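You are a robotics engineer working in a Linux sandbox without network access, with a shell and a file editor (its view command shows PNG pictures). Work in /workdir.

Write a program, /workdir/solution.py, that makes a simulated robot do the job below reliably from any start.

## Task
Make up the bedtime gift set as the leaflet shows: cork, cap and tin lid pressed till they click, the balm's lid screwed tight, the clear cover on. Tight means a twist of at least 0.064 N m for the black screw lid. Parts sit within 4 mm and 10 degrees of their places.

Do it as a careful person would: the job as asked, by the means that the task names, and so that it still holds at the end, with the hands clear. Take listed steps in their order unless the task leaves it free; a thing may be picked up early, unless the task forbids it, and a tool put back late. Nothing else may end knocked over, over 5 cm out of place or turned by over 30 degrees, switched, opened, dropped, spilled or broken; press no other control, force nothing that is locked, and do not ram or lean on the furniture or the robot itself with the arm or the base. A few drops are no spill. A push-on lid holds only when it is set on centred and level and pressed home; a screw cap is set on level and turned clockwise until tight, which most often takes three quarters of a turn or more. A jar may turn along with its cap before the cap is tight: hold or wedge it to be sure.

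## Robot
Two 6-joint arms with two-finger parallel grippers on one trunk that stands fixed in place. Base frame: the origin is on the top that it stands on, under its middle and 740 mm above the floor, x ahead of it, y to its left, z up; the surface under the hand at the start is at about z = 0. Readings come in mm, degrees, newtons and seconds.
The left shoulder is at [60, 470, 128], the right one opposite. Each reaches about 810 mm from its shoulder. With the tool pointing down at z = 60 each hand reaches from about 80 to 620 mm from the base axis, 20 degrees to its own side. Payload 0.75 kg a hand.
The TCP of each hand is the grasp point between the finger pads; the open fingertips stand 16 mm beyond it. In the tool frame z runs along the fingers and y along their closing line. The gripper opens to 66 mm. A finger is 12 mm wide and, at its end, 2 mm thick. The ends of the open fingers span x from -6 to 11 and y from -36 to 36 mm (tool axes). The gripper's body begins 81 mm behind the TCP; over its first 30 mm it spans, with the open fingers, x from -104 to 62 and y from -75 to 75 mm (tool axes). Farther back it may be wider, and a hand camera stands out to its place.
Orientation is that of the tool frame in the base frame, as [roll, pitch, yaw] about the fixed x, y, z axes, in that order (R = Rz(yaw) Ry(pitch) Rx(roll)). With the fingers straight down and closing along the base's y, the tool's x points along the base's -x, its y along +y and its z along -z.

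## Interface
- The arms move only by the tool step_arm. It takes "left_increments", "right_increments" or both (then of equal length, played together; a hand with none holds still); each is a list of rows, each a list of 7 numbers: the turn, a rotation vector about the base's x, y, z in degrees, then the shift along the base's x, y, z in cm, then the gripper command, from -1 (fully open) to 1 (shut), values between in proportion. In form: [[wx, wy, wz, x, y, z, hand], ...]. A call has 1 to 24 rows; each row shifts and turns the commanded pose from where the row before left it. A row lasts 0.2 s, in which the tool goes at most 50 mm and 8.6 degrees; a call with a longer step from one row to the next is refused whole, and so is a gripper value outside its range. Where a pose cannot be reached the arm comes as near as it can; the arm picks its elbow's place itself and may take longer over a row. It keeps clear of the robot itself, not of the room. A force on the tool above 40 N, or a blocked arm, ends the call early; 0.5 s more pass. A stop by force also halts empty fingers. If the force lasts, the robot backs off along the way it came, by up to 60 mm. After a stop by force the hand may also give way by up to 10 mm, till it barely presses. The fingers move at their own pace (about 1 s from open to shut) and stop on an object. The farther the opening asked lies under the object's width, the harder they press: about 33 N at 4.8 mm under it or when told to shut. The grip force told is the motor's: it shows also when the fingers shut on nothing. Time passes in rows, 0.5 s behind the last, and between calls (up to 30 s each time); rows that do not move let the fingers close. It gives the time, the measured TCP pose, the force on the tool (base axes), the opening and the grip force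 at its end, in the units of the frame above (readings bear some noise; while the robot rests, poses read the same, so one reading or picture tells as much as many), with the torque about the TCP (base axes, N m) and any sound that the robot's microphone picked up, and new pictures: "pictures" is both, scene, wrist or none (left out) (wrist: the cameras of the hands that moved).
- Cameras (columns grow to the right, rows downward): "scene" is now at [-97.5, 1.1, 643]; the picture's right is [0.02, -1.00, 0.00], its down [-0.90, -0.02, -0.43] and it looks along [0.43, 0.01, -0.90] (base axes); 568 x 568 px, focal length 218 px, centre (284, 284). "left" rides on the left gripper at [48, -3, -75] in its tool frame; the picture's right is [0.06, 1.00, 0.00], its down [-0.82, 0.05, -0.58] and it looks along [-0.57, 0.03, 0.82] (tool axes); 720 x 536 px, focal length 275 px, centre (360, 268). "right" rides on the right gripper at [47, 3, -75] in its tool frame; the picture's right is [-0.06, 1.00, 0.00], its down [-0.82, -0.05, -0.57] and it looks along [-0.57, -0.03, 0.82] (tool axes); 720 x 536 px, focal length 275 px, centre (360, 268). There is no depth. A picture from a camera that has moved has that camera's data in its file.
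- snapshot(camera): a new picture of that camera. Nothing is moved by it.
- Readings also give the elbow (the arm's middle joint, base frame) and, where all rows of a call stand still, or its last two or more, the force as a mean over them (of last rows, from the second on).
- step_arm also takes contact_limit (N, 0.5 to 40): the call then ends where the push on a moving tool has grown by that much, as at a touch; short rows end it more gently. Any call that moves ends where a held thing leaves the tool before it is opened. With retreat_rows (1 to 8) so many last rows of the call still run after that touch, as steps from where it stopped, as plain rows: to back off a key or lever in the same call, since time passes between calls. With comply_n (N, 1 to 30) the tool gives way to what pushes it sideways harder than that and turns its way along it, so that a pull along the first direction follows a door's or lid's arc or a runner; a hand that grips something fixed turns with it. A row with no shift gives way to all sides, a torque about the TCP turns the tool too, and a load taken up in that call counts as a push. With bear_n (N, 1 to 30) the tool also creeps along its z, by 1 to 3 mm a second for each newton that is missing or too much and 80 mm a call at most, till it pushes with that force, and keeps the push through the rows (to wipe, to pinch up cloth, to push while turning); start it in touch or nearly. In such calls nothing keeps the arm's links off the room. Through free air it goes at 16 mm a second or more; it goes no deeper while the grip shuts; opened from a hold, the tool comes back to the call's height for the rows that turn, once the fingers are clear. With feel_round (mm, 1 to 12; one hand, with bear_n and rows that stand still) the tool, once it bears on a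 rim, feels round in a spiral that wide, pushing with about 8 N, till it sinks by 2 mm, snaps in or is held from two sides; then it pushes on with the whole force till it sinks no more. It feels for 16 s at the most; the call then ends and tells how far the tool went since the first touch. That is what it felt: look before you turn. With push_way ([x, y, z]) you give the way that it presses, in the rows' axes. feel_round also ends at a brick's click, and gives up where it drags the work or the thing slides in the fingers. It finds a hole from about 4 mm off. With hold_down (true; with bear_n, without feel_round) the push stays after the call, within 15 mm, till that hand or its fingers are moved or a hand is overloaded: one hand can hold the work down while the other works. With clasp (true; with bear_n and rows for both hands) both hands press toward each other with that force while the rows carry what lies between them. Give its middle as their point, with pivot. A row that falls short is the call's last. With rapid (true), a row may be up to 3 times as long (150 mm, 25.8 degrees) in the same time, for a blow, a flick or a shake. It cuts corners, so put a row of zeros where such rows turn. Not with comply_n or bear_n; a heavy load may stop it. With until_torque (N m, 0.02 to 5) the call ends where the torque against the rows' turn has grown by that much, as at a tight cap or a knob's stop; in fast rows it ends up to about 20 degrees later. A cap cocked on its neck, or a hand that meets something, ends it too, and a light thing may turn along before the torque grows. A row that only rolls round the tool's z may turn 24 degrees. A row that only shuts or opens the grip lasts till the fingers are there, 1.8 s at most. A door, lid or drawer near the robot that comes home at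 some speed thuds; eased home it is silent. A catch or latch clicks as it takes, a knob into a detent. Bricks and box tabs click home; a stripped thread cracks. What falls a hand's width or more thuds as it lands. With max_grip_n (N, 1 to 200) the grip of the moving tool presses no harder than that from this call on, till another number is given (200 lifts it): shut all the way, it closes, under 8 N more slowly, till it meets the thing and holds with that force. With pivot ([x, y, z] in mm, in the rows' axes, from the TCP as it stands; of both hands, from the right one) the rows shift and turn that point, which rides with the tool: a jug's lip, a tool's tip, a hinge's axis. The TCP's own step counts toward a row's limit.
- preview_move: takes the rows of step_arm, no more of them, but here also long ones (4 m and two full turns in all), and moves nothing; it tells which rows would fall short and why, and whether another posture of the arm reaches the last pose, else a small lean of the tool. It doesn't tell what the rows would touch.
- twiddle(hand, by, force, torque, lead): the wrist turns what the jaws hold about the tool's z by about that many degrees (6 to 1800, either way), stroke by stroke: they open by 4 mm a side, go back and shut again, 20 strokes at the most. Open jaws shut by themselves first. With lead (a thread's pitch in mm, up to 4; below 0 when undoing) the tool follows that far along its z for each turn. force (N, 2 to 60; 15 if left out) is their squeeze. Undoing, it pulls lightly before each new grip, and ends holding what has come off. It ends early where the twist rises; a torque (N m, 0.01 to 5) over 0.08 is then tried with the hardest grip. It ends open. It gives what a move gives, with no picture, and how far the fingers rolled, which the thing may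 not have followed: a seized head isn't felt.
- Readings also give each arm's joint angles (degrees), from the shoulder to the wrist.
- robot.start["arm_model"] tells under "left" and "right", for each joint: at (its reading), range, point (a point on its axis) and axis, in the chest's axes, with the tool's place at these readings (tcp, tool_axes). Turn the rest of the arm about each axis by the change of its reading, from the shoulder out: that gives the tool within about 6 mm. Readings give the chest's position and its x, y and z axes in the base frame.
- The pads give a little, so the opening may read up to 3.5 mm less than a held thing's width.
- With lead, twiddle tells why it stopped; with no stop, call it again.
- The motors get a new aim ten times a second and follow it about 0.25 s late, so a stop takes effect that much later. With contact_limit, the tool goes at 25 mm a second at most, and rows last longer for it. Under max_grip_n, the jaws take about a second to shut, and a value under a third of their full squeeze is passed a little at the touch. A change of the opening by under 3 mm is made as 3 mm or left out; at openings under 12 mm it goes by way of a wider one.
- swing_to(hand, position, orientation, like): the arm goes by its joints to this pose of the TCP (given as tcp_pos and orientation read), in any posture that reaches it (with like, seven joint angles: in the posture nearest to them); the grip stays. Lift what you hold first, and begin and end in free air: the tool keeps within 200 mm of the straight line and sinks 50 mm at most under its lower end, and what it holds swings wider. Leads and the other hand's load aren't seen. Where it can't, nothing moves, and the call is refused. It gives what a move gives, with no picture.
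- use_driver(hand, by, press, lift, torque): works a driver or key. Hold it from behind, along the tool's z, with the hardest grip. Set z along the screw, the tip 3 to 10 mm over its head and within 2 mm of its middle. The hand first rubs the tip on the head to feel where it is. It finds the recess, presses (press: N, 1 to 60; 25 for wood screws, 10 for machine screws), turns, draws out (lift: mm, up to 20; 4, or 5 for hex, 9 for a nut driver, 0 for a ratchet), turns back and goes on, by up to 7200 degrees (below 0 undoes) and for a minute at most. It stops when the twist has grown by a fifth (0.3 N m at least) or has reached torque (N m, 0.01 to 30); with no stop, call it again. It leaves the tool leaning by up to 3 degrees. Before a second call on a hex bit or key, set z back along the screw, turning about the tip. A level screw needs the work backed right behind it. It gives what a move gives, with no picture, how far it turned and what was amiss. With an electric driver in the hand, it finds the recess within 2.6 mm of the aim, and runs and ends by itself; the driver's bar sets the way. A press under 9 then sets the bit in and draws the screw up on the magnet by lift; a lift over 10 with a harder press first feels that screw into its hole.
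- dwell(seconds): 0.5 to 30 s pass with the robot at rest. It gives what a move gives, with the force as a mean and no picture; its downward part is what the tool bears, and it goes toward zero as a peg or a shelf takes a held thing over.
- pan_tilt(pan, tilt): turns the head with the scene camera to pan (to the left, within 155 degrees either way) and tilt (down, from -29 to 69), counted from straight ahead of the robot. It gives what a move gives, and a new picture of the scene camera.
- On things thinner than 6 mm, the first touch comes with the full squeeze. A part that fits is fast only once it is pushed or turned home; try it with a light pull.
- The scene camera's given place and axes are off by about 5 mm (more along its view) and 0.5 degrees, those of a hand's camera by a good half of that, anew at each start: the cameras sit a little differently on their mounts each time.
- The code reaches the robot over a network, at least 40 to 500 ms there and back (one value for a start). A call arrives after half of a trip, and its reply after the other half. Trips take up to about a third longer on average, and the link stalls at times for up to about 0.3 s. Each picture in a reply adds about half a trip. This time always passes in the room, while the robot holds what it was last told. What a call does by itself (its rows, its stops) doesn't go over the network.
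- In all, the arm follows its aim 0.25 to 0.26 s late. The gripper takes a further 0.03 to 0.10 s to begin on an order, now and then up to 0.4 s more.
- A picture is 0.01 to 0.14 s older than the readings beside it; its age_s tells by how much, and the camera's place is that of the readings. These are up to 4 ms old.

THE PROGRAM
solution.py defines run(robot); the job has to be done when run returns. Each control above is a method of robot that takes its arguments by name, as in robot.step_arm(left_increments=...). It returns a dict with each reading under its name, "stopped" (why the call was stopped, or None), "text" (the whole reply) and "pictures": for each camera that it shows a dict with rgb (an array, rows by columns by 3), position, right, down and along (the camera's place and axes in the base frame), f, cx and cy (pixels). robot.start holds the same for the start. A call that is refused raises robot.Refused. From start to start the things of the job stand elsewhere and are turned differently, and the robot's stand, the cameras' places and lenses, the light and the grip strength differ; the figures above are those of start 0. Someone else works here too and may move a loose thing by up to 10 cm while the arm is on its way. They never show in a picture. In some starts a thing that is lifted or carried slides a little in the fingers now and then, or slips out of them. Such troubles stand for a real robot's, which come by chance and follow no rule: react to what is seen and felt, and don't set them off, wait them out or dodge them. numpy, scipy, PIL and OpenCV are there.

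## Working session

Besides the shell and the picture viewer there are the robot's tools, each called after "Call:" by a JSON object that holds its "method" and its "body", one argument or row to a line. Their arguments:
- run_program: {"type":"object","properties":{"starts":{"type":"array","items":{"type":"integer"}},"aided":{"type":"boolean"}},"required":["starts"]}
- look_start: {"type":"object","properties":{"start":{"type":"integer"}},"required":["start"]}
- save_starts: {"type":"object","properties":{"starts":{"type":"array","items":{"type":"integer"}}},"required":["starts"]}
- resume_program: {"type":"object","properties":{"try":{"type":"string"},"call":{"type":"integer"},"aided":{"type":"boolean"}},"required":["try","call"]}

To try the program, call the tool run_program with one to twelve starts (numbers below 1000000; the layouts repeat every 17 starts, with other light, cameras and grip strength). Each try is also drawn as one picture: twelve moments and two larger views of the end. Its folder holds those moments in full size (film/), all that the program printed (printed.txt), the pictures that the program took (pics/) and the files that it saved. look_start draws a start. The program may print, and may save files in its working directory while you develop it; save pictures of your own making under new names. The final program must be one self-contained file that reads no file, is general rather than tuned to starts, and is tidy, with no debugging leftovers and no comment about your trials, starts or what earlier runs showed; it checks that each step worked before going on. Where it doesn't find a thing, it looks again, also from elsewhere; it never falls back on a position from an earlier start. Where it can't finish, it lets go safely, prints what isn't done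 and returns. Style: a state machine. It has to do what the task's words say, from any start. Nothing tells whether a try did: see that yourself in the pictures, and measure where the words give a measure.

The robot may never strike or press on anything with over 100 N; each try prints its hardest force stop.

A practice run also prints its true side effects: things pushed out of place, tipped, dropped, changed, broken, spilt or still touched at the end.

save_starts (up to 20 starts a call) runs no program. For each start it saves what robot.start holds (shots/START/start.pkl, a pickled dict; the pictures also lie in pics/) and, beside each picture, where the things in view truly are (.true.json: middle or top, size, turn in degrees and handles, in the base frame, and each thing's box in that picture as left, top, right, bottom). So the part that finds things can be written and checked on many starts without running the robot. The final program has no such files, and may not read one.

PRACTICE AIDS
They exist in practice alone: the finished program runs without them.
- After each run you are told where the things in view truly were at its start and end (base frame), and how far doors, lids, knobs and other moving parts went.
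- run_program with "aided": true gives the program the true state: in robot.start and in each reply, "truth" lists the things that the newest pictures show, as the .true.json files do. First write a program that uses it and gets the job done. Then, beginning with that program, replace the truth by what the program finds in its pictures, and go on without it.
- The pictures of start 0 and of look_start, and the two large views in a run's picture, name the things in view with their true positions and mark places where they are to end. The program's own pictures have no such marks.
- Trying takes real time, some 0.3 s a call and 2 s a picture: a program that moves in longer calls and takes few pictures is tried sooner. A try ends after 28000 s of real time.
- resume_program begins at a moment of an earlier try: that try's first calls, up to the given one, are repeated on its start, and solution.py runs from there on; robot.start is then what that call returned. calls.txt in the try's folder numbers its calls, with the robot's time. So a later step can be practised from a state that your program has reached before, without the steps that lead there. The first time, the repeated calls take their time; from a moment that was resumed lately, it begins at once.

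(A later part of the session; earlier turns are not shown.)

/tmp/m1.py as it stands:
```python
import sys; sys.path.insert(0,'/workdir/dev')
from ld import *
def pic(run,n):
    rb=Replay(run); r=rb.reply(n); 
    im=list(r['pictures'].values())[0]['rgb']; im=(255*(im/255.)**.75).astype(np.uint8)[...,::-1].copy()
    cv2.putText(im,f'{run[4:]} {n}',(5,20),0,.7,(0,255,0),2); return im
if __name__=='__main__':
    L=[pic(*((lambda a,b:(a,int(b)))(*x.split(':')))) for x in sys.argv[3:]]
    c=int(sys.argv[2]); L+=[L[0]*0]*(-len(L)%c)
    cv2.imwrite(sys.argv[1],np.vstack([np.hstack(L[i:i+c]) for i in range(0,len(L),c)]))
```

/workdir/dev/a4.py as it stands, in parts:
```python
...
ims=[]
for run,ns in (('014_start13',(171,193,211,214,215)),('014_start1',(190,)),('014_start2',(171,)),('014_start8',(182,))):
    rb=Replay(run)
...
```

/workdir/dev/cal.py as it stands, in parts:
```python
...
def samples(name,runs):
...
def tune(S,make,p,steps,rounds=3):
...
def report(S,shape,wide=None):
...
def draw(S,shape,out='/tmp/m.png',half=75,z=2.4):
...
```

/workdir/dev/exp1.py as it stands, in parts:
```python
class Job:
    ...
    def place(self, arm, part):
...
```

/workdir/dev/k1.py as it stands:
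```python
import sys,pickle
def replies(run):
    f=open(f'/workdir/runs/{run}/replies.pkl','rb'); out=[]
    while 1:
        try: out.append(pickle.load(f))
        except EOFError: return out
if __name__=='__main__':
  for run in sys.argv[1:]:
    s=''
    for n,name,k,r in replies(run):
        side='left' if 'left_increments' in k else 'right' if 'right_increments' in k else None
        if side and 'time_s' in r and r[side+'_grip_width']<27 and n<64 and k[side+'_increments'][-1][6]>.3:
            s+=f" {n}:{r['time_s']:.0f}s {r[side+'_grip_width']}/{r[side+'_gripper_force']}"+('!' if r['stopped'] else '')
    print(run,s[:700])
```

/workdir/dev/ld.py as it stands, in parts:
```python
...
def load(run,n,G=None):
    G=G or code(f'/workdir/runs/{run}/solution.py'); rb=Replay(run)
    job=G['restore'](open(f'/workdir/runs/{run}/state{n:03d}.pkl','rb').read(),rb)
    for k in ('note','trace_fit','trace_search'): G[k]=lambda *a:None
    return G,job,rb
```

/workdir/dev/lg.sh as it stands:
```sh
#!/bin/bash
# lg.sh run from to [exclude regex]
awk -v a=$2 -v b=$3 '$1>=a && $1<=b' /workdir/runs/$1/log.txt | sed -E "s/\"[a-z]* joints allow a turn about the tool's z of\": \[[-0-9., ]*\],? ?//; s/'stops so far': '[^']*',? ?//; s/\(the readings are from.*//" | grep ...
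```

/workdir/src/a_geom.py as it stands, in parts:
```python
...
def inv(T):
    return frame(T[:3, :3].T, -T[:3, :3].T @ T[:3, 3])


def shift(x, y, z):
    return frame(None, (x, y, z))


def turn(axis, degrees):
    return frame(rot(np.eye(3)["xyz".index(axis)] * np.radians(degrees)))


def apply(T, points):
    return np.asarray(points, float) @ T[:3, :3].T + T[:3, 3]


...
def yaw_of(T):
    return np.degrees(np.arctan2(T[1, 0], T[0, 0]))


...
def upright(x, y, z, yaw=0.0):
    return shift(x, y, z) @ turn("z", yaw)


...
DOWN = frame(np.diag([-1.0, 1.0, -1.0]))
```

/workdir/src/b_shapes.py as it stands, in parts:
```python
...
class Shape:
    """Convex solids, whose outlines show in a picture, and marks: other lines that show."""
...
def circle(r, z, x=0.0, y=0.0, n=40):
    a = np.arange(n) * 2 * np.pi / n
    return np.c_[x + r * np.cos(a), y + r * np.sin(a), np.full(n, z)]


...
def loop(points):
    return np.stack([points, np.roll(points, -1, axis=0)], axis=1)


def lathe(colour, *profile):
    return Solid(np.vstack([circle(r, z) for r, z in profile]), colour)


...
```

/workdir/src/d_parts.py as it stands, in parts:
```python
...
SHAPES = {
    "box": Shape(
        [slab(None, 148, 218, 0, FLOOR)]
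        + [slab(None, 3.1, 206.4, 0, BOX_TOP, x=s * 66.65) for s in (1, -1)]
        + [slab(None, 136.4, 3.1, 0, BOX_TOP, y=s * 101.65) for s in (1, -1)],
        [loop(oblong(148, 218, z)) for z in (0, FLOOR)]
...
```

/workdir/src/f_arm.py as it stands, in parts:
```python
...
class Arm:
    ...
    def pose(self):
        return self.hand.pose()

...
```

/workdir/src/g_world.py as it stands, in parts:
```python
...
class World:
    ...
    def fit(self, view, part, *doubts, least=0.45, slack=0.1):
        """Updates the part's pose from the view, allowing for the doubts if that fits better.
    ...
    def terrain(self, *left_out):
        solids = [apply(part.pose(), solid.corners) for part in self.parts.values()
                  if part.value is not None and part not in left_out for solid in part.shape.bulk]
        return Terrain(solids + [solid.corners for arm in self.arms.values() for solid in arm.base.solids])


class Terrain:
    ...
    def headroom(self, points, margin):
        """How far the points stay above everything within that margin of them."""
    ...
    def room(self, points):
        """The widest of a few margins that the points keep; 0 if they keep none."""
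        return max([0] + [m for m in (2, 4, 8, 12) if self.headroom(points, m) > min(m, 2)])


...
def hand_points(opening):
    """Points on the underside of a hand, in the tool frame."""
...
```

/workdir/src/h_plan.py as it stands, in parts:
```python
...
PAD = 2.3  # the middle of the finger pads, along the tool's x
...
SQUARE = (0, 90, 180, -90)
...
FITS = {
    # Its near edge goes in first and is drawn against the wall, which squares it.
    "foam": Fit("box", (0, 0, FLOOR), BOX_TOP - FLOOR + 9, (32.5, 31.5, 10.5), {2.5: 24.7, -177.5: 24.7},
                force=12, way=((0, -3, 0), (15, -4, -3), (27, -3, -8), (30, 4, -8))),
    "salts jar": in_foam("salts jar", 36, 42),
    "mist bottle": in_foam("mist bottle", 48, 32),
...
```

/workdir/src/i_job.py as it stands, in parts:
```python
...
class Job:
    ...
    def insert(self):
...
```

```bash
cd /workdir; cat dev/m1.py dev/cal.py dev/ld.py; ls runs/015_start0/v04[45]* runs/015_start3/v055* runs/015_start10/v05[89]* runs/015_start16/v067*; grep -E "^ 4[345] " runs/015_start0/log.txt | grep -v '!!' | sed -E 's/ +/ /g' | cut -c1-150
```

```text
import sys; sys.path.insert(0,'/workdir/dev')
from ld import *
def pic(run,n):
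    rb=Replay(run); n=max(k for k in rb.file if k<=n); r=rb.reply(n)
    im=list(r['pictures'].values())[0]['rgb']; im=(255*(im/255.)**.75).astype(np.uint8)[...,::-1].copy()
    cv2.putText(im,f'{run[4:]} {n}',(5,20),0,.7,(0,255,0),2); return im
if __name__=='__main__':
    L=[pic(*((lambda a,b:(a,int(b)))(*x.split(':')))) for x in sys.argv[3:]]
    c=int(sys.argv[2]); L+=[L[0]*0]*(-len(L)%c)
    cv2.imwrite(sys.argv[1],np.vstack([np.hstack(L[i:i+c]) for i in range(0,len(L),c)]))
"""samples(name, runs): views of a part with a prior pose; evaluate/tune shape models on them"""
from ld import *
import re
G=code('/workdir/solution.py'); globals().update({k:v for k,v in G.items() if not k.startswith('__') and k!='run'})
def samples(name,runs):
    out=[]
    for d in sorted(sum((glob.glob(f'/workdir/runs/{r}*') for r in runs),[])):
        run=d.split('/')[-1]; L=open(d+'/log.txt').read().split('\n')
        st=[(int(l.split()[0]),l.split()[3],' '.join(l.split()[4:])) for l in L if ' STATE ' in l]
        for i,(n,s,p) in enumerate(st):
            if not os.path.exists(f'{d}/state{n:03d}.pkl'): continue
            def take(job,rb,kind,k,pose,cov):
                w=job.world; part=w.parts[name]; r=rb.reply(k)
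                if 'time_s' not in r or not r['pictures']: return
                job.arm.read(r); v=job.arm.view(); T=inv(v.camera.pose())@pose() 
                out.append(dict(tag=f'{run[4:]}:{k}',kind=kind,view=v,pose=T,cov=cov,bl=w.blockers(v,part),width=job.arm.width,grip=job.plan and job.plan.hold))
            if s=='carry' and p==name and st[i-1][1]=='grasp':
                _,job,rb=load(run,n,G); g=st[i-1][0]; per=bool(job.part.shape.period)
                take(job,rb,'held',n,lambda:job.arm.pose()@inv(job.plan.hold),doubt((1.5,1.5,1.5),(.7,.7,1.5*per)))
                if n+1 in rb.file: take(job,rb,'held',n+1,lambda:job.arm.pose()@inv(job.plan.hold),doubt((1.5,1.5,1.5),(.7,.7,1.5*per)))
                take(job,rb,'pre',g+1,lambda:job.home,doubt((1.5,1.5,.7),(.3,.3,1.5*per)))
                take(job,rb,'hover',g,lambda:job.home,doubt((1.5,1.5,.7),(.3,.3,1.5*per)))
            if s=='approach' and st[i-1][1]=='choose' and st[i-1][2]==name:
                _,job,rb=load(run,n,G); f=FITS[name]; P=job.world.parts
                take(job,rb,'seat',n,lambda:P[f.host].pose()@f.place,doubt(.6,(.5,.5,1*bool(P[name].shape.period))))
    return out
def fitall(S,shape,quick=True):
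    for s in S:
        sh=shape(s) if callable(shape) else shape
        s['m']=s['view'].polish(sh,s['m'].pose,s['pose'],s['cov'],s['bl']) if quick and 'm' in s else s['view'].match(sh,s['pose'],s['cov'],s['bl'])
    return np.mean([s['m'].merit for s in S])
def tune(S,make,p,steps,rounds=3):
    p=np.array(p,float); best=fitall(S,make(*p),False)
    for r in range(rounds):
        for i in np.flatnonzero(steps):
            for sg in (1,-1):
                while 1:
                    keep=[s['m'] for s in S]; q=p.copy(); q[i]+=sg*steps[i]/2**r; v=fitall(S,make(*q))
                    if v>best+3e-4: p,best=q,v
                    else:
                        for s,m in zip(S,keep): s['m']=m
                        break
        best=fitall(S,make(*p),False); print(p.round(2),round(best,3),flush=True)
    return p
def report(S,shape,wide=None):
    fitall(S,shape,False)
    for k in ('hover','pre','held','seat'):
        T=[s for s in S if s['kind']==k]
        if not T: continue
        D=np.array([deg6(motion(s['m'].pose,s['pose'])) for s in T]); g=[]
        for s in T:
            m=s['view'].match(shape(s) if callable(shape) else shape,s['pose'],s['cov']+doubt(4,(5,5,3*(s['cov'][5,5]>1e-8))),s['bl']); g.append(m.merit-s['m'].merit)
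        print(f"{k:5} n{len(T)} s{np.mean([s['m'].support for s in T]):.2f} min{min(s['m'].support for s in T):.2f} mean{D.mean(0)[:5].round(1)} sd{D.std(0)[:3].round(1)} widegain {np.mean(g):.2f} max {max(g):.2f}")
def draw(S,shape,out='/tmp/m.png',half=75,z=2.4):
    ims=[]
    for s in S:
        v=s['view']; sh=shape(s) if callable(shape) else shape; u=v.project(apply(s['m'].pose,v.lines(sh,s['m'].pose,s['bl'])[0])); c=(u.min(0)+u.max(0))/2
        M=np.array([[z,0,half*z-c[0]*z],[0,z,half*z-c[1]*z]]); n=int(2*half*z)
        im=cv2.warpAffine((255*(v.rgb/255.)**.75).astype(np.uint8)[...,::-1].copy(),M,(n,n),flags=cv2.INTER_CUBIC)
        for x in (u[::2]-c+half)*z: cv2.circle(im,tuple(np.int32(x*16)),14,(0,255,0),-1,cv2.LINE_AA,4)
        cv2.putText(im,s['tag']+' '+s['kind'],(3,12),0,.4,(255,255,0)); ims.append(im)
    while len(ims)%4: ims.append(ims[0]*0)
    cv2.imwrite(out,np.vstack([np.hstack(ims[i:i+4]) for i in range(0,len(ims),4)]))
"""load a run's own code, checkpoints and pictures"""
import sys,pickle,json,glob,os,io,numpy as np,cv2
from k1 import replies
def code(path):
    G={'__name__':'sol'}; exec(compile(open(path).read(),path,'exec'),G); return G
class Replay:
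    class Refused(Exception): pass
    def __init__(s,run):
        s.run=run; A=replies(run); s.R={n:r for n,_,_,r in A}; s.calls={n:(name,k) for n,name,k,_ in A}; s.truth={}
        files=sorted({int(os.path.basename(f).split('_')[0]) for f in glob.glob(f'/workdir/runs/{run}/pics/*.png')})[1:]
        withpic=[n for n,name,k,_ in A if name in ('snapshot','pan_tilt') or k.get('pictures','none')!='none']
        if len(files)!=len(withpic): print('picture count differs',len(files),len(withpic))
        s.file=dict(zip(withpic,files)); s.file[0]=0
    def reply(s,n):
        r=dict(s.R[n]); r['pictures']={}
        for f in glob.glob(f'/workdir/runs/{s.run}/pics/{s.file[n]:03d}_*.png') if n in s.file else []:
            p=json.load(open(f[:-3]+'json')); p['rgb']=cv2.imread(f)[...,::-1].copy(); r['pictures'][f[:-4].split('_')[-1]]=p
        return r
def load(run,n,G=None):
    G=G or code(f'/workdir/runs/{run}/solution.py'); rb=Replay(run)
    job=G['restore'](open(f'/workdir/runs/{run}/state{n:03d}.pkl','rb').read(),rb)
    for k in ('note','trace_fit','trace_search'): G[k]=lambda *a:None
    return G,job,rb
runs/015_start0/v044_9.jpg
runs/015_start0/v045_0.jpg
runs/015_start10/v058_7.jpg
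runs/015_start10/v059_8.jpg
runs/015_start16/v067_4.jpg
runs/015_start3/v055_8.jpg
 43 176 fit box ok s0.73 v0.83 u0 [ 0.28 -0.28 0.24 -0.01 -0.02 0.02]
 43 176 fit foam ok s0.92 v0.39 u0 [ 0.2 -0.01 0.1 -0. 0.02 0.04]
 43 176 fit tea caddy ok s0.73 v0.92 u6 [-0. 0.42 -1.78 0.33 0.66 0.17]
 43 176 RESULT tea caddy True [-0.05 0.39 -1.67 0.22 0.7 0.17] ([275.0, -155.0, 36.0], -83.0, 0, [6.0, 66.0]) box ([301.0, -80.0, 17.0], -83.0, 0, [0.
 43 176 STATE choose tea caddy
 43 176 CHECKPOINT approach
 43 176 STATE approach balm jar
 43 176 plan right balm jar cost 5.17 yaw 88.57 96.82 lean 0.09 spin 0.00 stretch 0.73
 44 180 fit goods board ok s0.97 v0.44 u1 [-0.69 0.8 -0.26 0.1 -0.03 0.01]
 44 180 fit salts jar ok s0.91 v0.91 u4 [-0.52 0.44 0.95 -0.01 -0.22 0.05]
 44 180 fit candle tin ok s0.82 v0.50 u1 [ 0.06 0.26 -0.12 -0.09 0.05 -0. ]
 44 180 fit balm jar ok s0.89 v1.00 u2 [ 0.04 0. -0.25 0.17 -0.04 -0.02]
 44 180 fit cork ok s0.86 v0.96 u4 [-0.83 0.79 -0.53 0.06 -0.12 -0.08]
 44 180 fit tin lid ok s0.83 v0.84 u5 [-0.25 0.34 -0.46 -0.22 -0.08 0.02]
 44 180 fit screw lid ok s0.75 v0.56 u6 [-0.28 0.89 0.06 -0. -0.02 -0.05]
 44 180 fit box ok s0.66 v0.86 u3 [-0.63 0.25 0.47 0.07 0.09 -0.07]
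 44 180 fit mist bottle ok s0.66 v0.35 u0 [ 0.07 -0.07 -0.03 0.03 0.02 -0. ]
 44 180 fit green roll-on ok s0.65 v1.00 u5 [ 0.07 -0.08 -0.56 0.05 0.01 0. ]
 44 180 fit purple roll-on ok s0.55 v1.00 u4 [ 0.27 0.31 0.17 -0.1 0.19 0.01]
 44 180 STATE grasp balm jar
 45 184 fit balm jar BAD s0.12 v1.00 u0 [-0.13 0.01 0.02 -0.01 0. 0.01]
 45 184 TROUBLE grasp the balm jar is not between the fingers
 45 184 STATE recover balm jar
```

```bash
cd /workdir/runs; python3 - <<'E'
import cv2,numpy as np
F=['015_start0/v044_9.jpg','015_start0/v045_0.jpg','015_start10/v058_7.jpg','015_start10/v059_8.jpg','015_start16/v067_4.jpg','015_start3/v055_8.jpg']
L=[cv2.resize(cv2.imread(f)[150:850,350:1100],None,fx=.66,fy=.66,interpolation=cv2.INTER_AREA) for f in F]
cv2.imwrite('/tmp/m.png',np.vstack([np.hstack(L[0::2]),np.hstack(L[1::2])]))
E
```

```text
(no output)
```

View /tmp/m.png

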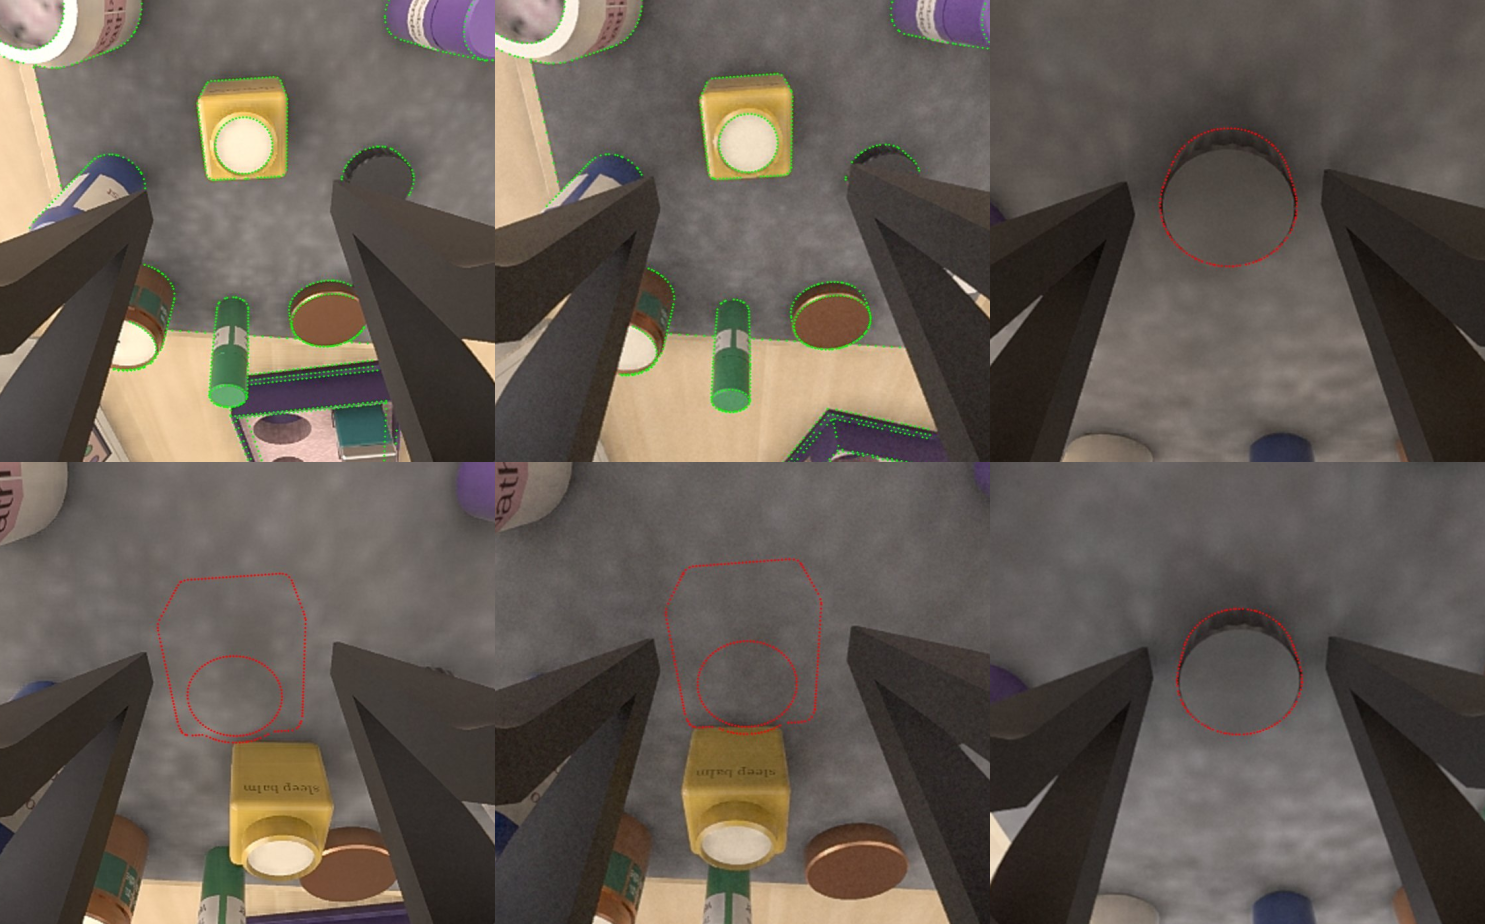

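```bash
cd /workdir/dev; cat > /tmp/t.py <<'E'
import sys; sys.path.insert(0,'/workdir/dev')
from cal import *
S=samples('screw lid',['015','014_start1'])
print(len(S))
report(S,SHAPES['screw lid'])
def mk(r0,r1,h,rt): return Shape([lathe(None,(r0,0),(r1,h))],[loop(circle(rt,h)),loop(circle(r0,0))])
p=tune(S,mk,[17,17,13,16.8],[.3,.3,.4,.3]); report(S,mk(*p))
def mk2(r0,r1,h,rt): return Shape([lathe('k',(r0,0),(r1,h))],[loop(circle(rt,h))])
p2=tune(S,mk2,[17,17,13,16.8],[.3,.3,.4,.3]); report(S,mk2(*p2))
draw(S[:12],mk2(*p2))
E
time python3 /tmp/t.py
```

```text
18
hover n4 s0.71 min0.61 mean[ 0.6  0.4 -0.3  0.  -0. ] sd[ 0.1  0.2  0.2] widegain 0.01 max 0.04
pre   n4 s0.54 min0.51 mean[ 1.1  0.9 -1.3 -0.  -0. ] sd[ 0.5  0.6  0.7] widegain 0.01 max 0.04
held  n8 s0.76 min0.67 mean[ 0.6  0.4  0.7  0.  -0. ] sd[ 0.6  0.5  0.4] widegain 0.02 max 0.07
seat  n2 s0.87 min0.86 mean[-0.4 -0.4 -0.9 -0.1 -0.4] sd[ 0.1  0.2  0.2] widegain 0.02 max 0.02
[ 17.6  17.3  13.   16.8] 0.681
[ 17.6  17.3  13.   16.8] 0.681
[ 17.6   17.3   13.    16.73] 0.682
hover n4 s0.65 min0.58 mean[ 1.2  0.6 -1.4  0.  -0.1] sd[ 0.2  0.6  0.4] widegain 0.07 max 0.16
pre   n4 s0.61 min0.57 mean[ 1.9  1.1 -2.6  0.1  0. ] sd[ 0.4  1.   0.3] widegain 0.10 max 0.14
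held  n8 s0.79 min0.76 mean[ 1.6  0.8 -0.8  0.   0. ] sd[ 0.5  0.9  0.3] widegain -0.01 max 0.01
seat  n2 s0.69 min0.66 mean[-0.6 -0.9  0.4  0.6 -0.3] sd[ 0.3  0.1  0.2] widegain 0.06 max 0.11
[ 17.6  16.7  12.6  16.8] 0.664
[ 17.6   16.85  12.6   16.8 ] 0.666
[ 17.6   16.85  12.7   16.8 ] 0.668
hover n4 s0.62 min0.57 mean[ 1.3  0.6 -1.4 -0.   0.1] sd[ 0.2  0.6  0.4] widegain 0.06 max 0.12
pre   n4 s0.58 min0.52 mean[ 1.9  1.2 -2.4  0.1  0.2] sd[ 0.6  1.   0.5] widegain 0.11 max 0.12
held  n8 s0.77 min0.73 mean[ 1.5  0.8 -0.5 -0.2  0.5] sd[ 0.5  0.8  0.3] widegain 0.01 max 0.02
seat  n2 s0.76 min0.74 mean[-0.6 -0.7  0.1  0.5 -0.3] sd[ 0.2  0.1  0.2] widegain 0.08 max 0.10
real	0m34.280s
user	0m47.854s
sys	0m0.385s
```

View /tmp/m.png

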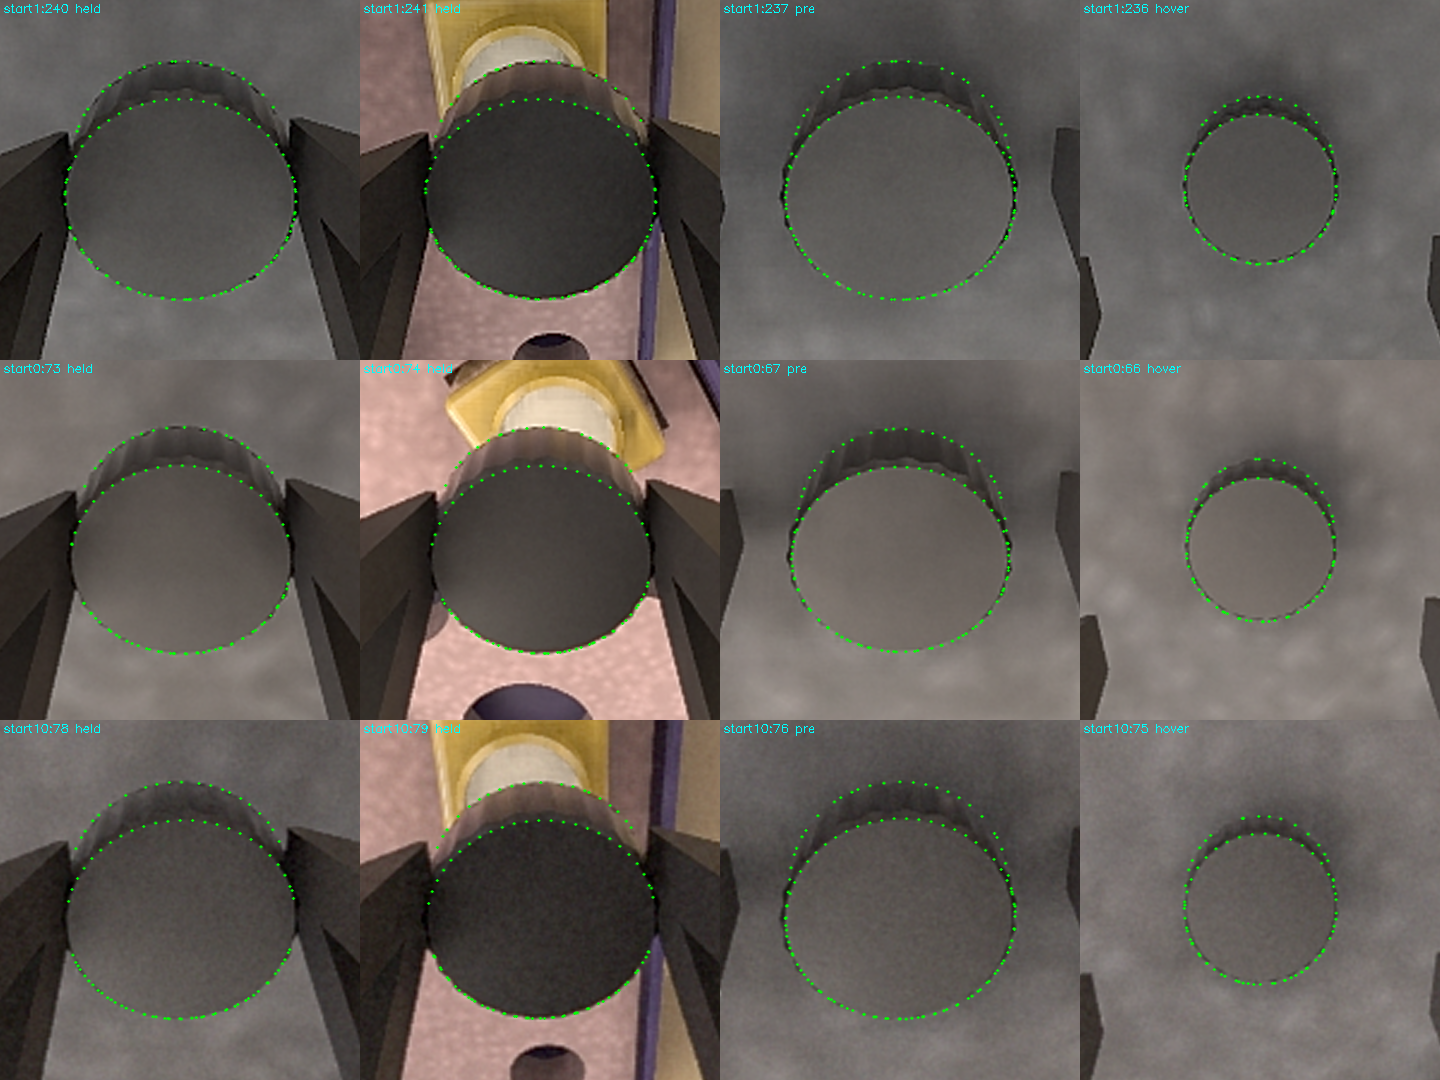

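```bash
cd /workdir/dev; cat > /tmp/t.py <<'E'
import sys; sys.path.insert(0,'/workdir/dev')
from cal import *
S=samples('screw lid',['015','014_start1'])
def mk(r0,h0,h1,rt,h): return Shape([lathe(None,(r0,h0),(r0,h1),(rt,h))],[loop(circle(rt,h)),loop(circle(r0,h0))])
for p in ([17,.5,11.5,16.2,13],[16.8,0,11.5,16,13],[17,0,11.5,16.4,13]):
    print(p); report(S,mk(*p))
def mk(r0,h0,h1,rt,h): return Shape([lathe('k',(r0,h0),(r0,h1),(rt,h))],[loop(circle(rt,h))[:0]])
for p in ([16.7,0,11.5,16.2,13],[16.8,0,12,16.,13]):
    print(p); report(S,mk(*p))
E
time python3 /tmp/t.py
```

```text
[17, 0.5, 11.5, 16.2, 13]
hover n4 s0.66 min0.62 mean[ 0.4  0.3  0.5  0.  -0.1] sd[ 0.2  0.2  1.4] widegain 0.05 max 0.07
pre   n4 s0.65 min0.60 mean[ 0.7  0.6 -0.3  0.  -0. ] sd[ 0.2  0.5  0.3] widegain 0.01 max 0.02
held  n8 s0.79 min0.74 mean[ 0.1  0.3  1.9 -0.   0.2] sd[ 0.6  0.4  0.3] widegain -0.02 max 0.01
seat  n2 s0.57 min0.57 mean[-0.7 -1.1  2.1  1.7 -0.5] sd[ 0.4  0.3  0.3] widegain 0.29 max 0.33
[16.8, 0, 11.5, 16, 13]
hover n4 s0.70 min0.60 mean[ 0.3  0.3  0.2  0.1 -0.1] sd[ 0.1  0.1  0.8] widegain 0.01 max 0.08
pre   n4 s0.64 min0.60 mean[ 0.3  0.5  0.5  0.1 -0.2] sd[ 0.1  0.3  0.3] widegain 0.02 max 0.04
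held  n8 s0.79 min0.76 mean[-0.1  0.2  2.6  0.1 -0.3] sd[ 0.6  0.3  0.3] widegain -0.05 max 0.01
seat  n2 s0.49 min0.49 mean[-0.7 -1.2  2.5  0.9 -0.3] sd[ 0.4  0.2  0.3] widegain 0.35 max 0.38
[17, 0, 11.5, 16.4, 13]
hover n4 s0.65 min0.58 mean[ 0.5  0.3  0.7 -0.   0. ] sd[ 0.2  0.3  0.2] widegain 0.06 max 0.16
pre   n4 s0.65 min0.60 mean[ 1.1  0.8 -1.2  0.   0. ] sd[ 0.2  0.7  0.3] widegain 0.03 max 0.05
held  n8 s0.78 min0.74 mean[ 0.4  0.4  1.2 -0.2  0.5] sd[ 0.6  0.5  0.3] widegain -0.02 max 0.01
seat  n2 s0.68 min0.68 mean[-0.7 -0.9  1.4  1.7 -0.5] sd[ 0.3  0.3  0.4] widegain 0.18 max 0.22
[16.7, 0, 11.5, 16.2, 13]
hover n4 s0.67 min0.59 mean[ 0.1  0.   1.6  0.   0. ] sd[ 0.1  0.2  1.4] widegain 0.07 max 0.08
pre   n4 s0.53 min0.49 mean[ 0.5  0.7  0.1 -0.   0.1] sd[ 0.3  0.2  0.4] widegain 0.02 max 0.04
held  n8 s0.71 min0.65 mean[-0.2  0.2  2.3 -0.3 -0.1] sd[ 0.6  0.3  0.4] widegain 0.05 max 0.09
seat  n2 s0.81 min0.81 mean[-0.7 -1.2  1.8 -0.2 -0.1] sd[ 0.4  0.3  0.3] widegain 0.07 max 0.10
[16.8, 0, 12, 16.0, 13]
hover n4 s0.68 min0.59 mean[ 0.3  0.1  0.7  0.  -0. ] sd[ 0.2  0.2  1.4] widegain 0.04 max 0.08
pre   n4 s0.54 min0.47 mean[ 0.7  0.6  0.1 -0.  -0. ] sd[ 0.4  0.2  0.6] widegain 0.01 max 0.03
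held  n8 s0.73 min0.64 mean[-0.   0.2  2.3  0.1 -0.2] sd[ 0.6  0.3  0.4] widegain 0.02 max 0.09
seat  n2 s0.82 min0.81 mean[-0.6 -0.9  1.  -0.1 -0.2] sd[ 0.3  0.3  0.4] widegain 0.04 max 0.06
real	0m14.164s
user	0m25.638s
sys	0m0.269s
```

```bash
cd /workdir/dev; cat > /tmp/t.py <<'E'
import sys; sys.path.insert(0,'/workdir/dev')
from cal import *
S=samples('screw lid',['015','014_start1'])
def mk(r0,h1,r1,rt,h): return Shape([lathe('k',(r0,0),(r0,h1),(r1,h))],[loop(circle(rt,h))])
for p in ([17,11.5,16.4,16.4,13],[16.9,12,16.5,16.5,13],[17,12.5,16.5,16.3,13]):
    print(p); report(S,mk(*p))
E
python3 /tmp/t.py; cd ..; for s in 0 3 10 16 5; do echo == $s; grep -E "TROUBLE|RESULT" runs/015_start$s/log.txt | sed -E 's/ +/ /g; s/\.0([],])/\1/g' | cut -c1-150 | head -12; done
```

```text
[17, 11.5, 16.4, 16.4, 13]
hover n4 s0.66 min0.57 mean[ 0.5  0.4  0.7 -0.  -0. ] sd[ 0.2  0.2  0.2] widegain 0.01 max 0.07
pre   n4 s0.59 min0.56 mean[ 1.   0.8 -1.   0.1  0.2] sd[ 0.3  0.7  0.3] widegain 0.04 max 0.05
held  n8 s0.75 min0.70 mean[ 0.4  0.4  1.2 -0.2  0.5] sd[ 0.6  0.5  0.3] widegain -0.01 max 0.01
seat  n2 s0.67 min0.66 mean[-0.6 -0.9  1.   1.  -0.3] sd[ 0.3  0.2  0.2] widegain 0.14 max 0.16
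[16.9, 12, 16.5, 16.5, 13]
hover n4 s0.65 min0.57 mean[ 0.5  0.3  0.5 -0.1  0.2] sd[ 0.2  0.2  0.2] widegain 0.03 max 0.07
pre   n4 s0.57 min0.51 mean[ 1.   0.9 -1.1  0.1  0.3] sd[ 0.4  0.7  0.5] widegain 0.06 max 0.07
held  n8 s0.71 min0.66 mean[ 0.3  0.3  1.2 -0.4  1. ] sd[ 0.6  0.4  0.3] widegain 0.02 max 0.03
seat  n2 s0.75 min0.74 mean[-0.6 -0.9  0.9  1.  -0.4] sd[ 0.3  0.2  0.3] widegain 0.09 max 0.12
[17, 12.5, 16.5, 16.3, 13]
hover n4 s0.62 min0.53 mean[ 0.6  0.4 -0.3  0.  -0. ] sd[ 0.1  0.3  0.1] widegain 0.02 max 0.08
pre   n4 s0.62 min0.59 mean[ 0.9  0.7 -0.8 -0.   0. ] sd[ 0.2  0.6  0.3] widegain 0.02 max 0.04
held  n8 s0.72 min0.68 mean[ 0.5  0.4  1.1 -0.1  0.2] sd[ 0.6  0.5  0.3] widegain 0.00 max 0.01
seat  n2 s0.52 min0.52 mean[-0.6 -0.9  0.5  0.8 -0.2] sd[ 0.2  0.1  0.1] widegain 0.14 max 0.14
== 0
 26 131 RESULT foam True [-0.03 -0.18 0.83 0.12 -0.6 -0.28] ([302, -79, 16], -83, 0, [6, 26]) box ([301, -80, 17], -83, 0, [0, 34])
 43 176 RESULT tea caddy True [-0.05 0.39 -1.67 0.22 0.7 0.17] ([275, -155, 36], -83, 0, [6, 66]) box ([301, -80, 17], -83, 0, [0, 34])
 45 184 TROUBLE grasp the balm jar is not between the fingers
 65 238 RESULT balm jar True [ 0.77 0.73 -0.91 -0.46 0.1 0.17] ([270, -100, 29], -83, 0, [6, 51]) box ([301, -79, 17], -83, 0, [0, 34])
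146 391 RESULT screw lid False [ 0. 0. 0. 0. 0. 0.] ([319, -108, 51], -109, 0, [45, 58]) box ([339, -75, 17], -61, 0, [0, 34])
146 391 TROUBLE inspect the screw lid does not sit in its place
155 435 TROUBLE grasp the screw lid is not between the fingers
159 445 TROUBLE approach no grip on the screw lid leaves room for the hand
161 449 TROUBLE approach no grip on the screw lid leaves room for the hand
163 452 TROUBLE approach no grip on the screw lid leaves room for the hand
165 454 TROUBLE approach no grip on the screw lid leaves room for the hand
167 457 TROUBLE approach no grip on the screw lid leaves room for the hand
== 3
 26 133 RESULT foam True [ 0.12 0.09 -0. 0.1 -0.17 -0.04] ([287, -62, 16], -71, 0, [6, 26]) box ([287, -61, 17], -71, 0, [0, 34])
 41 171 RESULT tea caddy True [ 0.03 -0.12 -1.58 0.21 1.11 -0.06] ([277, -143, 36], -71, 0, [6, 66]) box ([287, -61, 17], -71, 0, [0, 34])
 53 204 RESULT balm jar True [-0. -0.02 -0.7 -0.56 0.3 0.03] ([260, -91, 29], -71, 0, [6, 51]) box ([287, -61, 17], -71, 0, [0, 34])
 55 213 TROUBLE grasp the screw lid is not between the fingers
181 387 RESULT screw lid False [ 0. 0. 0. 0. 0. 0.] ([212, -117, 50], 84, 0, [44, 57]) box ([251, -107, 17], -107, 0, [0, 34])
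181 387 TROUBLE inspect the screw lid does not sit in its place
186 434 TROUBLE grasp the screw lid is not between the fingers
191 449 TROUBLE grasp the screw lid is not between the fingers
201 499 TROUBLE approach the screw lid is not where it seems to be
210 544 TROUBLE grasp the screw lid is not between the fingers
220 594 TROUBLE approach the screw lid is not where it seems to be
== 10
 27 119 RESULT foam True [ 0.02 0.06 0.03 -0.13 -0.03 -0.01] ([247, -2, 16], -108, 0, [6, 26]) box ([246, -3, 17], -108, 0, [0, 34])
 40 160 RESULT tea caddy True [ 1. 4.84 -3.6 4.68 -0.4 0.2 ] ([191, -62, 36], -108, 0, [6, 66]) box ([246, -3, 17], -108, 0, [0, 34])
 40 160 TROUBLE inspect the tea caddy does not sit in its place
 57 200 RESULT tea caddy True [-0.67 -0.26 -1.57 0.52 0.4 -0.04] ([189, -63, 36], -108, 0, [6, 66]) box ([246, -3, 17], -108, 0, [0, 34])
 59 210 TROUBLE grasp the balm jar is not between the fingers
 74 253 RESULT balm jar True [ 0.41 -0.22 -1.17 0.17 0.03 0.13] ([207, -12, 29], -108, 0, [6, 51]) box ([246, -3, 17], -108, 0, [0, 34])
158 448 RESULT screw lid True [-0.22 -0.05 -1.21 -0.43 -0.88 0. ] ([205, -14, 50], -153, 0, [43, 56]) box ([167, -3, 17], 44, 0, [0, 34])
164 468 TROUBLE carry the left arm stopped: stopped in row 5 (left hand): the held thing left the tool; the commanded pose is now the measured one
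194 564 RESULT cover True [-0.19 -0.1 0.41 0.08 -0.01 0.36] ([168, -3, 67], 45, 0, [6, 127]) box ([167, -3, 17], 44, 0, [0, 34])
== 16
 34 168 RESULT foam True [-0.03 0.04 0.04 0.04 -0.14 -0.04] ([309, -59, 16], -68, 0, [6, 26]) box ([310, -58, 17], -68, 0, [0, 34])
 47 205 RESULT tea caddy True [-0.49 0.34 -1.59 -0.29 1.29 0.12] ([303, -139, 36], -68, 0, [6, 66]) box ([310, -58, 17], -68, 0, [0, 34])
 65 246 RESULT balm jar True [-0.03 0.03 -0.86 -0.68 1.62 0.03] ([286, -89, 29], -68, 0, [6, 51]) box ([310, -58, 17], -68, 0, [0, 34])
 67 254 TROUBLE grasp the screw lid is not between the fingers
147 397 RESULT screw lid False [ 0. 0. 0. 0. 0. 0.] ([273, -135, 52], -16, 0, [46, 59]) box ([296, -100, 17], -62, 0, [0, 34])
147 397 TROUBLE inspect the screw lid does not sit in its place
150 403 TROUBLE approach no grip on the screw lid leaves room for the hand
152 422 TROUBLE approach no grip on the screw lid leaves room for the hand
154 424 TROUBLE approach no grip on the screw lid leaves room for the hand
156 426 TROUBLE approach no grip on the screw lid leaves room for the hand
158 428 TROUBLE approach no grip on the screw lid leaves room for the hand
== 5
 26 141 RESULT foam True [-0.39 0.27 0.12 0.08 -0.47 -0.07] ([284, -67, 16], -72, 0, [6, 26]) box ([285, -67, 17], -72, 0, [0, 34])
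 41 178 RESULT tea caddy True [-0.3 0.02 -1.49 -0.07 1.19 0.43] ([273, -147, 36], -71, 0, [6, 66]) box ([285, -67, 17], -72, 0, [0, 34])
 41 178 TROUBLE approach no grip on the balm jar leaves room for the hand
 42 180 TROUBLE approach no grip on the balm jar leaves room for the hand
 43 181 TROUBLE approach no grip on the balm jar leaves room for the hand
 44 182 TROUBLE approach no grip on the balm jar leaves room for the hand
 45 182 TROUBLE approach no grip on the balm jar leaves room for the hand
 46 183 TROUBLE approach no grip on the balm jar leaves room for the hand
 47 184 TROUBLE approach no grip on the balm jar leaves room for the hand
```

```bash
cd /workdir/dev; cat > /tmp/t.py <<'E'
import sys; sys.path.insert(0,'/workdir/dev')
from ld import *
G,job,rb=load('015_start5',41); globals().update({k:v for k,v in G.items() if not k.startswith('__')})
w=job.world; print(np.degrees(w.arms['left'].chain.limits).T)
for n,p in w.parts.items(): print(n,p.pose()[:3,3].round(0),round(yaw_of(p.pose())),round(p.trust,2))
part=w.parts['balm jar']; t=w.terrain(part); fit=FITS['balm jar']
for yaw in SQUARE:
  r=[]
  for lean in (0,7,14,21,28,35,-7,-14,-21,-28):
    hold=upright(*fit.point,yaw)@turn('y',-lean)@DOWN@shift(-PAD,0,-fit.depth)
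    r.append((t.room(apply(part.pose()@hold,hand_points(53))),t.room(apply(w.parts['foam'].pose()@fit.place@hold,hand_points(44)))))
  print(yaw,r)
E
python3 /tmp/t.py; W=140 ./lg.sh 015_start10 159 176 'fit (goods|pack|purple|green|salts|mist|candle|cork|tin|spray)' | head -40; python3 - <<'E'
import sys; sys.path.insert(0,'/workdir/dev')
from k1 import replies
for n,name,k,r in replies('015_start10'):
    if 161<=n<=166:
        t=[x for x in r.get('truth',[]) if 'cover' in x['name']]
        print(n,r.get('left_tcp_pos'),r.get('left_grip_width'),r.get('heard'),t and (t[0]['centre'],t[0]['yaw'],t[0]['tilt']))
E
```

```text
[[-175. -104.    2. -175. -105. -175.]
 [ 175.   70.  178.  175.  126.  175.]]
box [284. -67.  -0.] 19 2.9
packaging board [ 301.  276.    0.] -13 2.0
goods board [ 340. -367.    1.] 0 2.3
leaflet [577. -38.  -0.] 3 0.5
foam [283. -67.   6.] 19 1.57
cover [ 379.  259.   13.] -12 1.19
mist bottle [ 441. -367.   12.] 0 1.58
green roll-on [ 370. -276.   12.] 0 1.6
purple roll-on [ 306. -458.   13.] 0 1.15
salts jar [ 440. -452.   13.] 0 0.91
tea caddy [ 273. -147.    5.] 19 1.42
candle tin [ 435. -286.   11.] 0 1.54
balm jar [ 372. -407.   12.] 8 1.63
spray cap [ 239. -337.   12.] 0 1.18
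cork [ 239. -455.   13.] 0 0.61
tin lid [ 305. -282.   12.] 0 1.76
screw lid [ 300. -382.   12.] 0 1.75
0 [(12, 0), (12, 0), (12, 0), (12, 0), (12, 0), (12, 0), (12, 0), (12, 0), (4, 0), (0, 0)]
90 [(8, 0), (12, 0), (12, 0), (8, 0), (4, 0), (0, 0), (4, 0), (2, 0), (0, 0), (0, 0)]
180 [(12, 0), (12, 0), (12, 0), (12, 0), (2, 0), (0, 0), (12, 0), (12, 0), (12, 0), (12, 0)]
-90 [(12, 0), (4, 0), (0, 0), (2, 0), (0, 0), (0, 0), (8, 0), (4, 0), (0, 0), (0, 0)]
160 457 fit cover ok s0.84 v0.53 u5 [-0.8 -0.8 0.29 0.02 -0.11 -0.05]
160 457 fit box BAD s0.09 v0.44 u1 [-0.14 -0.47 0.47 -0.06 -0.01 -0.31]
160 457 STATE grasp cover
161 460 fit cover ok s0.80 v0.45 u2 [0.08 0.13 0.22 0.09 -0.22 0.01]
161 460 grip err [-0.34 -0.86 0.6 -0.55 -0.27 0.27] [1.2, 0.1, 5.1]
162 463 closed 19.00 of 20 force 30.30
163 465 fit cover ok s0.80 v0.43 u1 [1.43 0.41 0.24 -0.01 -0.73 0.17]
163 465 in hand vs plan [0.51 0.1 0.79 0.73 0.52 0.17] width 19.00
163 465 CHECKPOINT carry
163 465 STATE carry cover
164 468 !! step_arm {'stopped': 'stopped in row 5 (left hand): the held thing left the tool; the commanded pose is now the measured one', 's
164 468 TROUBLE carry the left arm stopped: stopped in row 5 (left hand): the held thing left the tool; the commanded pose is now the measur
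164 468 STATE recover cover
166 472 STATE approach cover
169 476 fit fingers ok s0.98 v1.00 u0 [-0. 0. -0.01 0.02 -0. 0.01]
169 476 fit box BAD s0.10 v0.78 u1 [-0.7 0.81 -0.11 0.01 0.03 -0.3]
169 476 search box w0.71 s0.72 v0.84 [166.6 -5.97 -0.15]
169 476 search cover w0.68 s0.68 v0.81 [388.12 265.5 13.48]
169 476 plan left cover cost 3.37 yaw 87.30 -136.00 lean 0.01 spin 0.00 stretch 0.87
170 497 fit cover ok s0.83 v0.51 u2 [-0.04 0.61 -0.06 -0.07 -0.09 0.04]
170 497 STATE grasp cover
171 509 fit cover ok s0.80 v0.44 u1 [0.26 -0.23 0.28 -0.11 -0.11 0.02]
171 509 grip err [0.71 -2.32 -1.44 0.04 0.37 -0.07] [1.4, -1.7, 5.5]
172 510 grip err [0.49 -2.31 1.67 -0.19 -0.12 -0.18] [-8.9, 6.4, -0.8]
173 512 grip err [0.3 -1.71 1.26 -0.19 -0.12 -0.18] [-8.5, 5.7, -1.8]
174 513 grip err [0.02 0.19 1.36 -0.19 -0.12 -0.18] [-9.2, 7.0, -1.5]
175 515 closed 19.00 of 20 force 31.50
176 517 fit cover ok s0.82 v0.42 u0 [0.25 -0.69 0.06 -0.06 -0.14 -0.38]
176 517 in hand vs plan [-0.32 -0.01 1.41 -0.14 -0.25 -0.38] width 19.00
176 517 STATE carry cover
161 [407.4, 342.6, 131.3] 37.2 None ([407.0, 343.0, 73.0], -97.0, 0)
162 [407.5, 342.1, 130.6] 19.0 None ([407.0, 343.0, 73.0], -97.0, 0)
163 [409.4, 341.9, 154.7] 19.0 None ([408.0, 343.0, 97.0], -97.0, 1)
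164 [339.4, 194.4, 171.4] 0.0 None ([387.0, 269.0, 73.0], -92.0, 0)
165 [339.4, 194.5, 171.3] 0.0 None ([387.0, 269.0, 73.0], -92.0, 0)
166 [339.5, 194.4, 171.1] 37.0 None ([387.0, 269.0, 73.0], -92.0, 0)
```

```bash
cd /workdir/dev; cat >> /tmp/t.py <<'E'
hold=upright(*fit.point,0)@DOWN@shift(-PAD,0,-fit.depth)
P=apply(w.parts['foam'].pose()@fit.place@hold,hand_points(44))
h=np.array([t.headroom(p[None],2) for p in P]); i=np.argsort(h)[:4]
print(P[i].round(1),h[i]); print(apply(inv(w.parts['foam'].pose()),P[i]).round(1)); print(w.parts['foam'].pose().round(3), w.parts['box'].pose().round(3))
E
python3 /tmp/t.py | tail -17
```

```text
180 [(12, 0), (12, 0), (12, 0), (12, 0), (2, 0), (0, 0), (12, 0), (12, 0), (12, 0), (12, 0)]
-90 [(12, 0), (4, 0), (0, 0), (2, 0), (0, 0), (0, 0), (8, 0), (4, 0), (0, 0), (0, 0)]
[[ 281.1 -125.7   58.2]
 [ 257.2 -136.3   63.8]
 [ 283.8 -127.4   63.9]
 [ 243.5  -74.4   29.8]] [-6.4  -0.89 -0.75  3.18]
[[-20.2 -55.4  52.2]
 [-46.2 -57.9  57.8]
 [-18.2 -57.9  57.8]
 [-39.7   5.3  24. ]]
[[  0.95  -0.32  -0.01 282.92]
 [  0.32   0.95   0.   -66.81]
 [  0.01  -0.     1.     6.  ]
 [  0.     0.     0.     1.  ]] [[  0.95  -0.32  -0.   283.63]
 [  0.32   0.95   0.   -66.68]
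 [  0.    -0.     1.    -0.31]
 [  0.     0.     0.     1.  ]]
```

```bash
cd /workdir/dev; cat > /tmp/t.py <<'E'
import sys; sys.path.insert(0,'/workdir/dev')
from cal import *
S=samples('tea caddy',['015'])
report(S,SHAPES['tea caddy'])
draw([s for s in S if s['kind']=='seat'][:4]+[s for s in S if s['kind']=='pre'][:4],SHAPES['tea caddy'],half=85,z=2.1)
S=samples('balm jar',['015'])
report(S,SHAPES['balm jar'])
E
python3 /tmp/t.py
```

```text
hover n6 s0.69 min0.51 mean[-0.3  0.2 -0.4  0.   0.1] sd[ 0.3  0.3  0.2] widegain 0.01 max 0.05
pre   n6 s0.74 min0.59 mean[ 0.2  0.5 -0.7 -0.2  0.3] sd[ 0.5  0.6  0.3] widegain 0.00 max 0.02
held  n12 s0.68 min0.61 mean[ 0.3  0.3  0.1 -0.   0.4] sd[ 0.6  1.1  1. ] widegain -0.00 max 0.01
seat  n6 s0.68 min0.60 mean[-0.1 -0.  -1.3  0.2  0.7] sd[ 0.2  0.3  0.1] widegain 0.06 max 0.10
hover n3 s0.87 min0.79 mean[-0.   0.6  0.5  0.3  0.1] sd[ 0.2  0.2  0.1] widegain 0.03 max 0.06
pre   n3 s0.68 min0.59 mean[ 0.3  0.5 -0.1  0.   0.1] sd[ 0.2  0.3  0.2] widegain 0.03 max 0.07
held  n6 s0.66 min0.56 mean[-0.1 -0.6 -0.2  0.2  0.2] sd[ 0.1  0.4  1.5] widegain 0.00 max 0.03
seat  n5 s0.84 min0.71 mean[ 0.3  0.2 -0.9 -0.1  0.4] sd[ 0.4  0.3  0.1] widegain 0.03 max 0.07
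```

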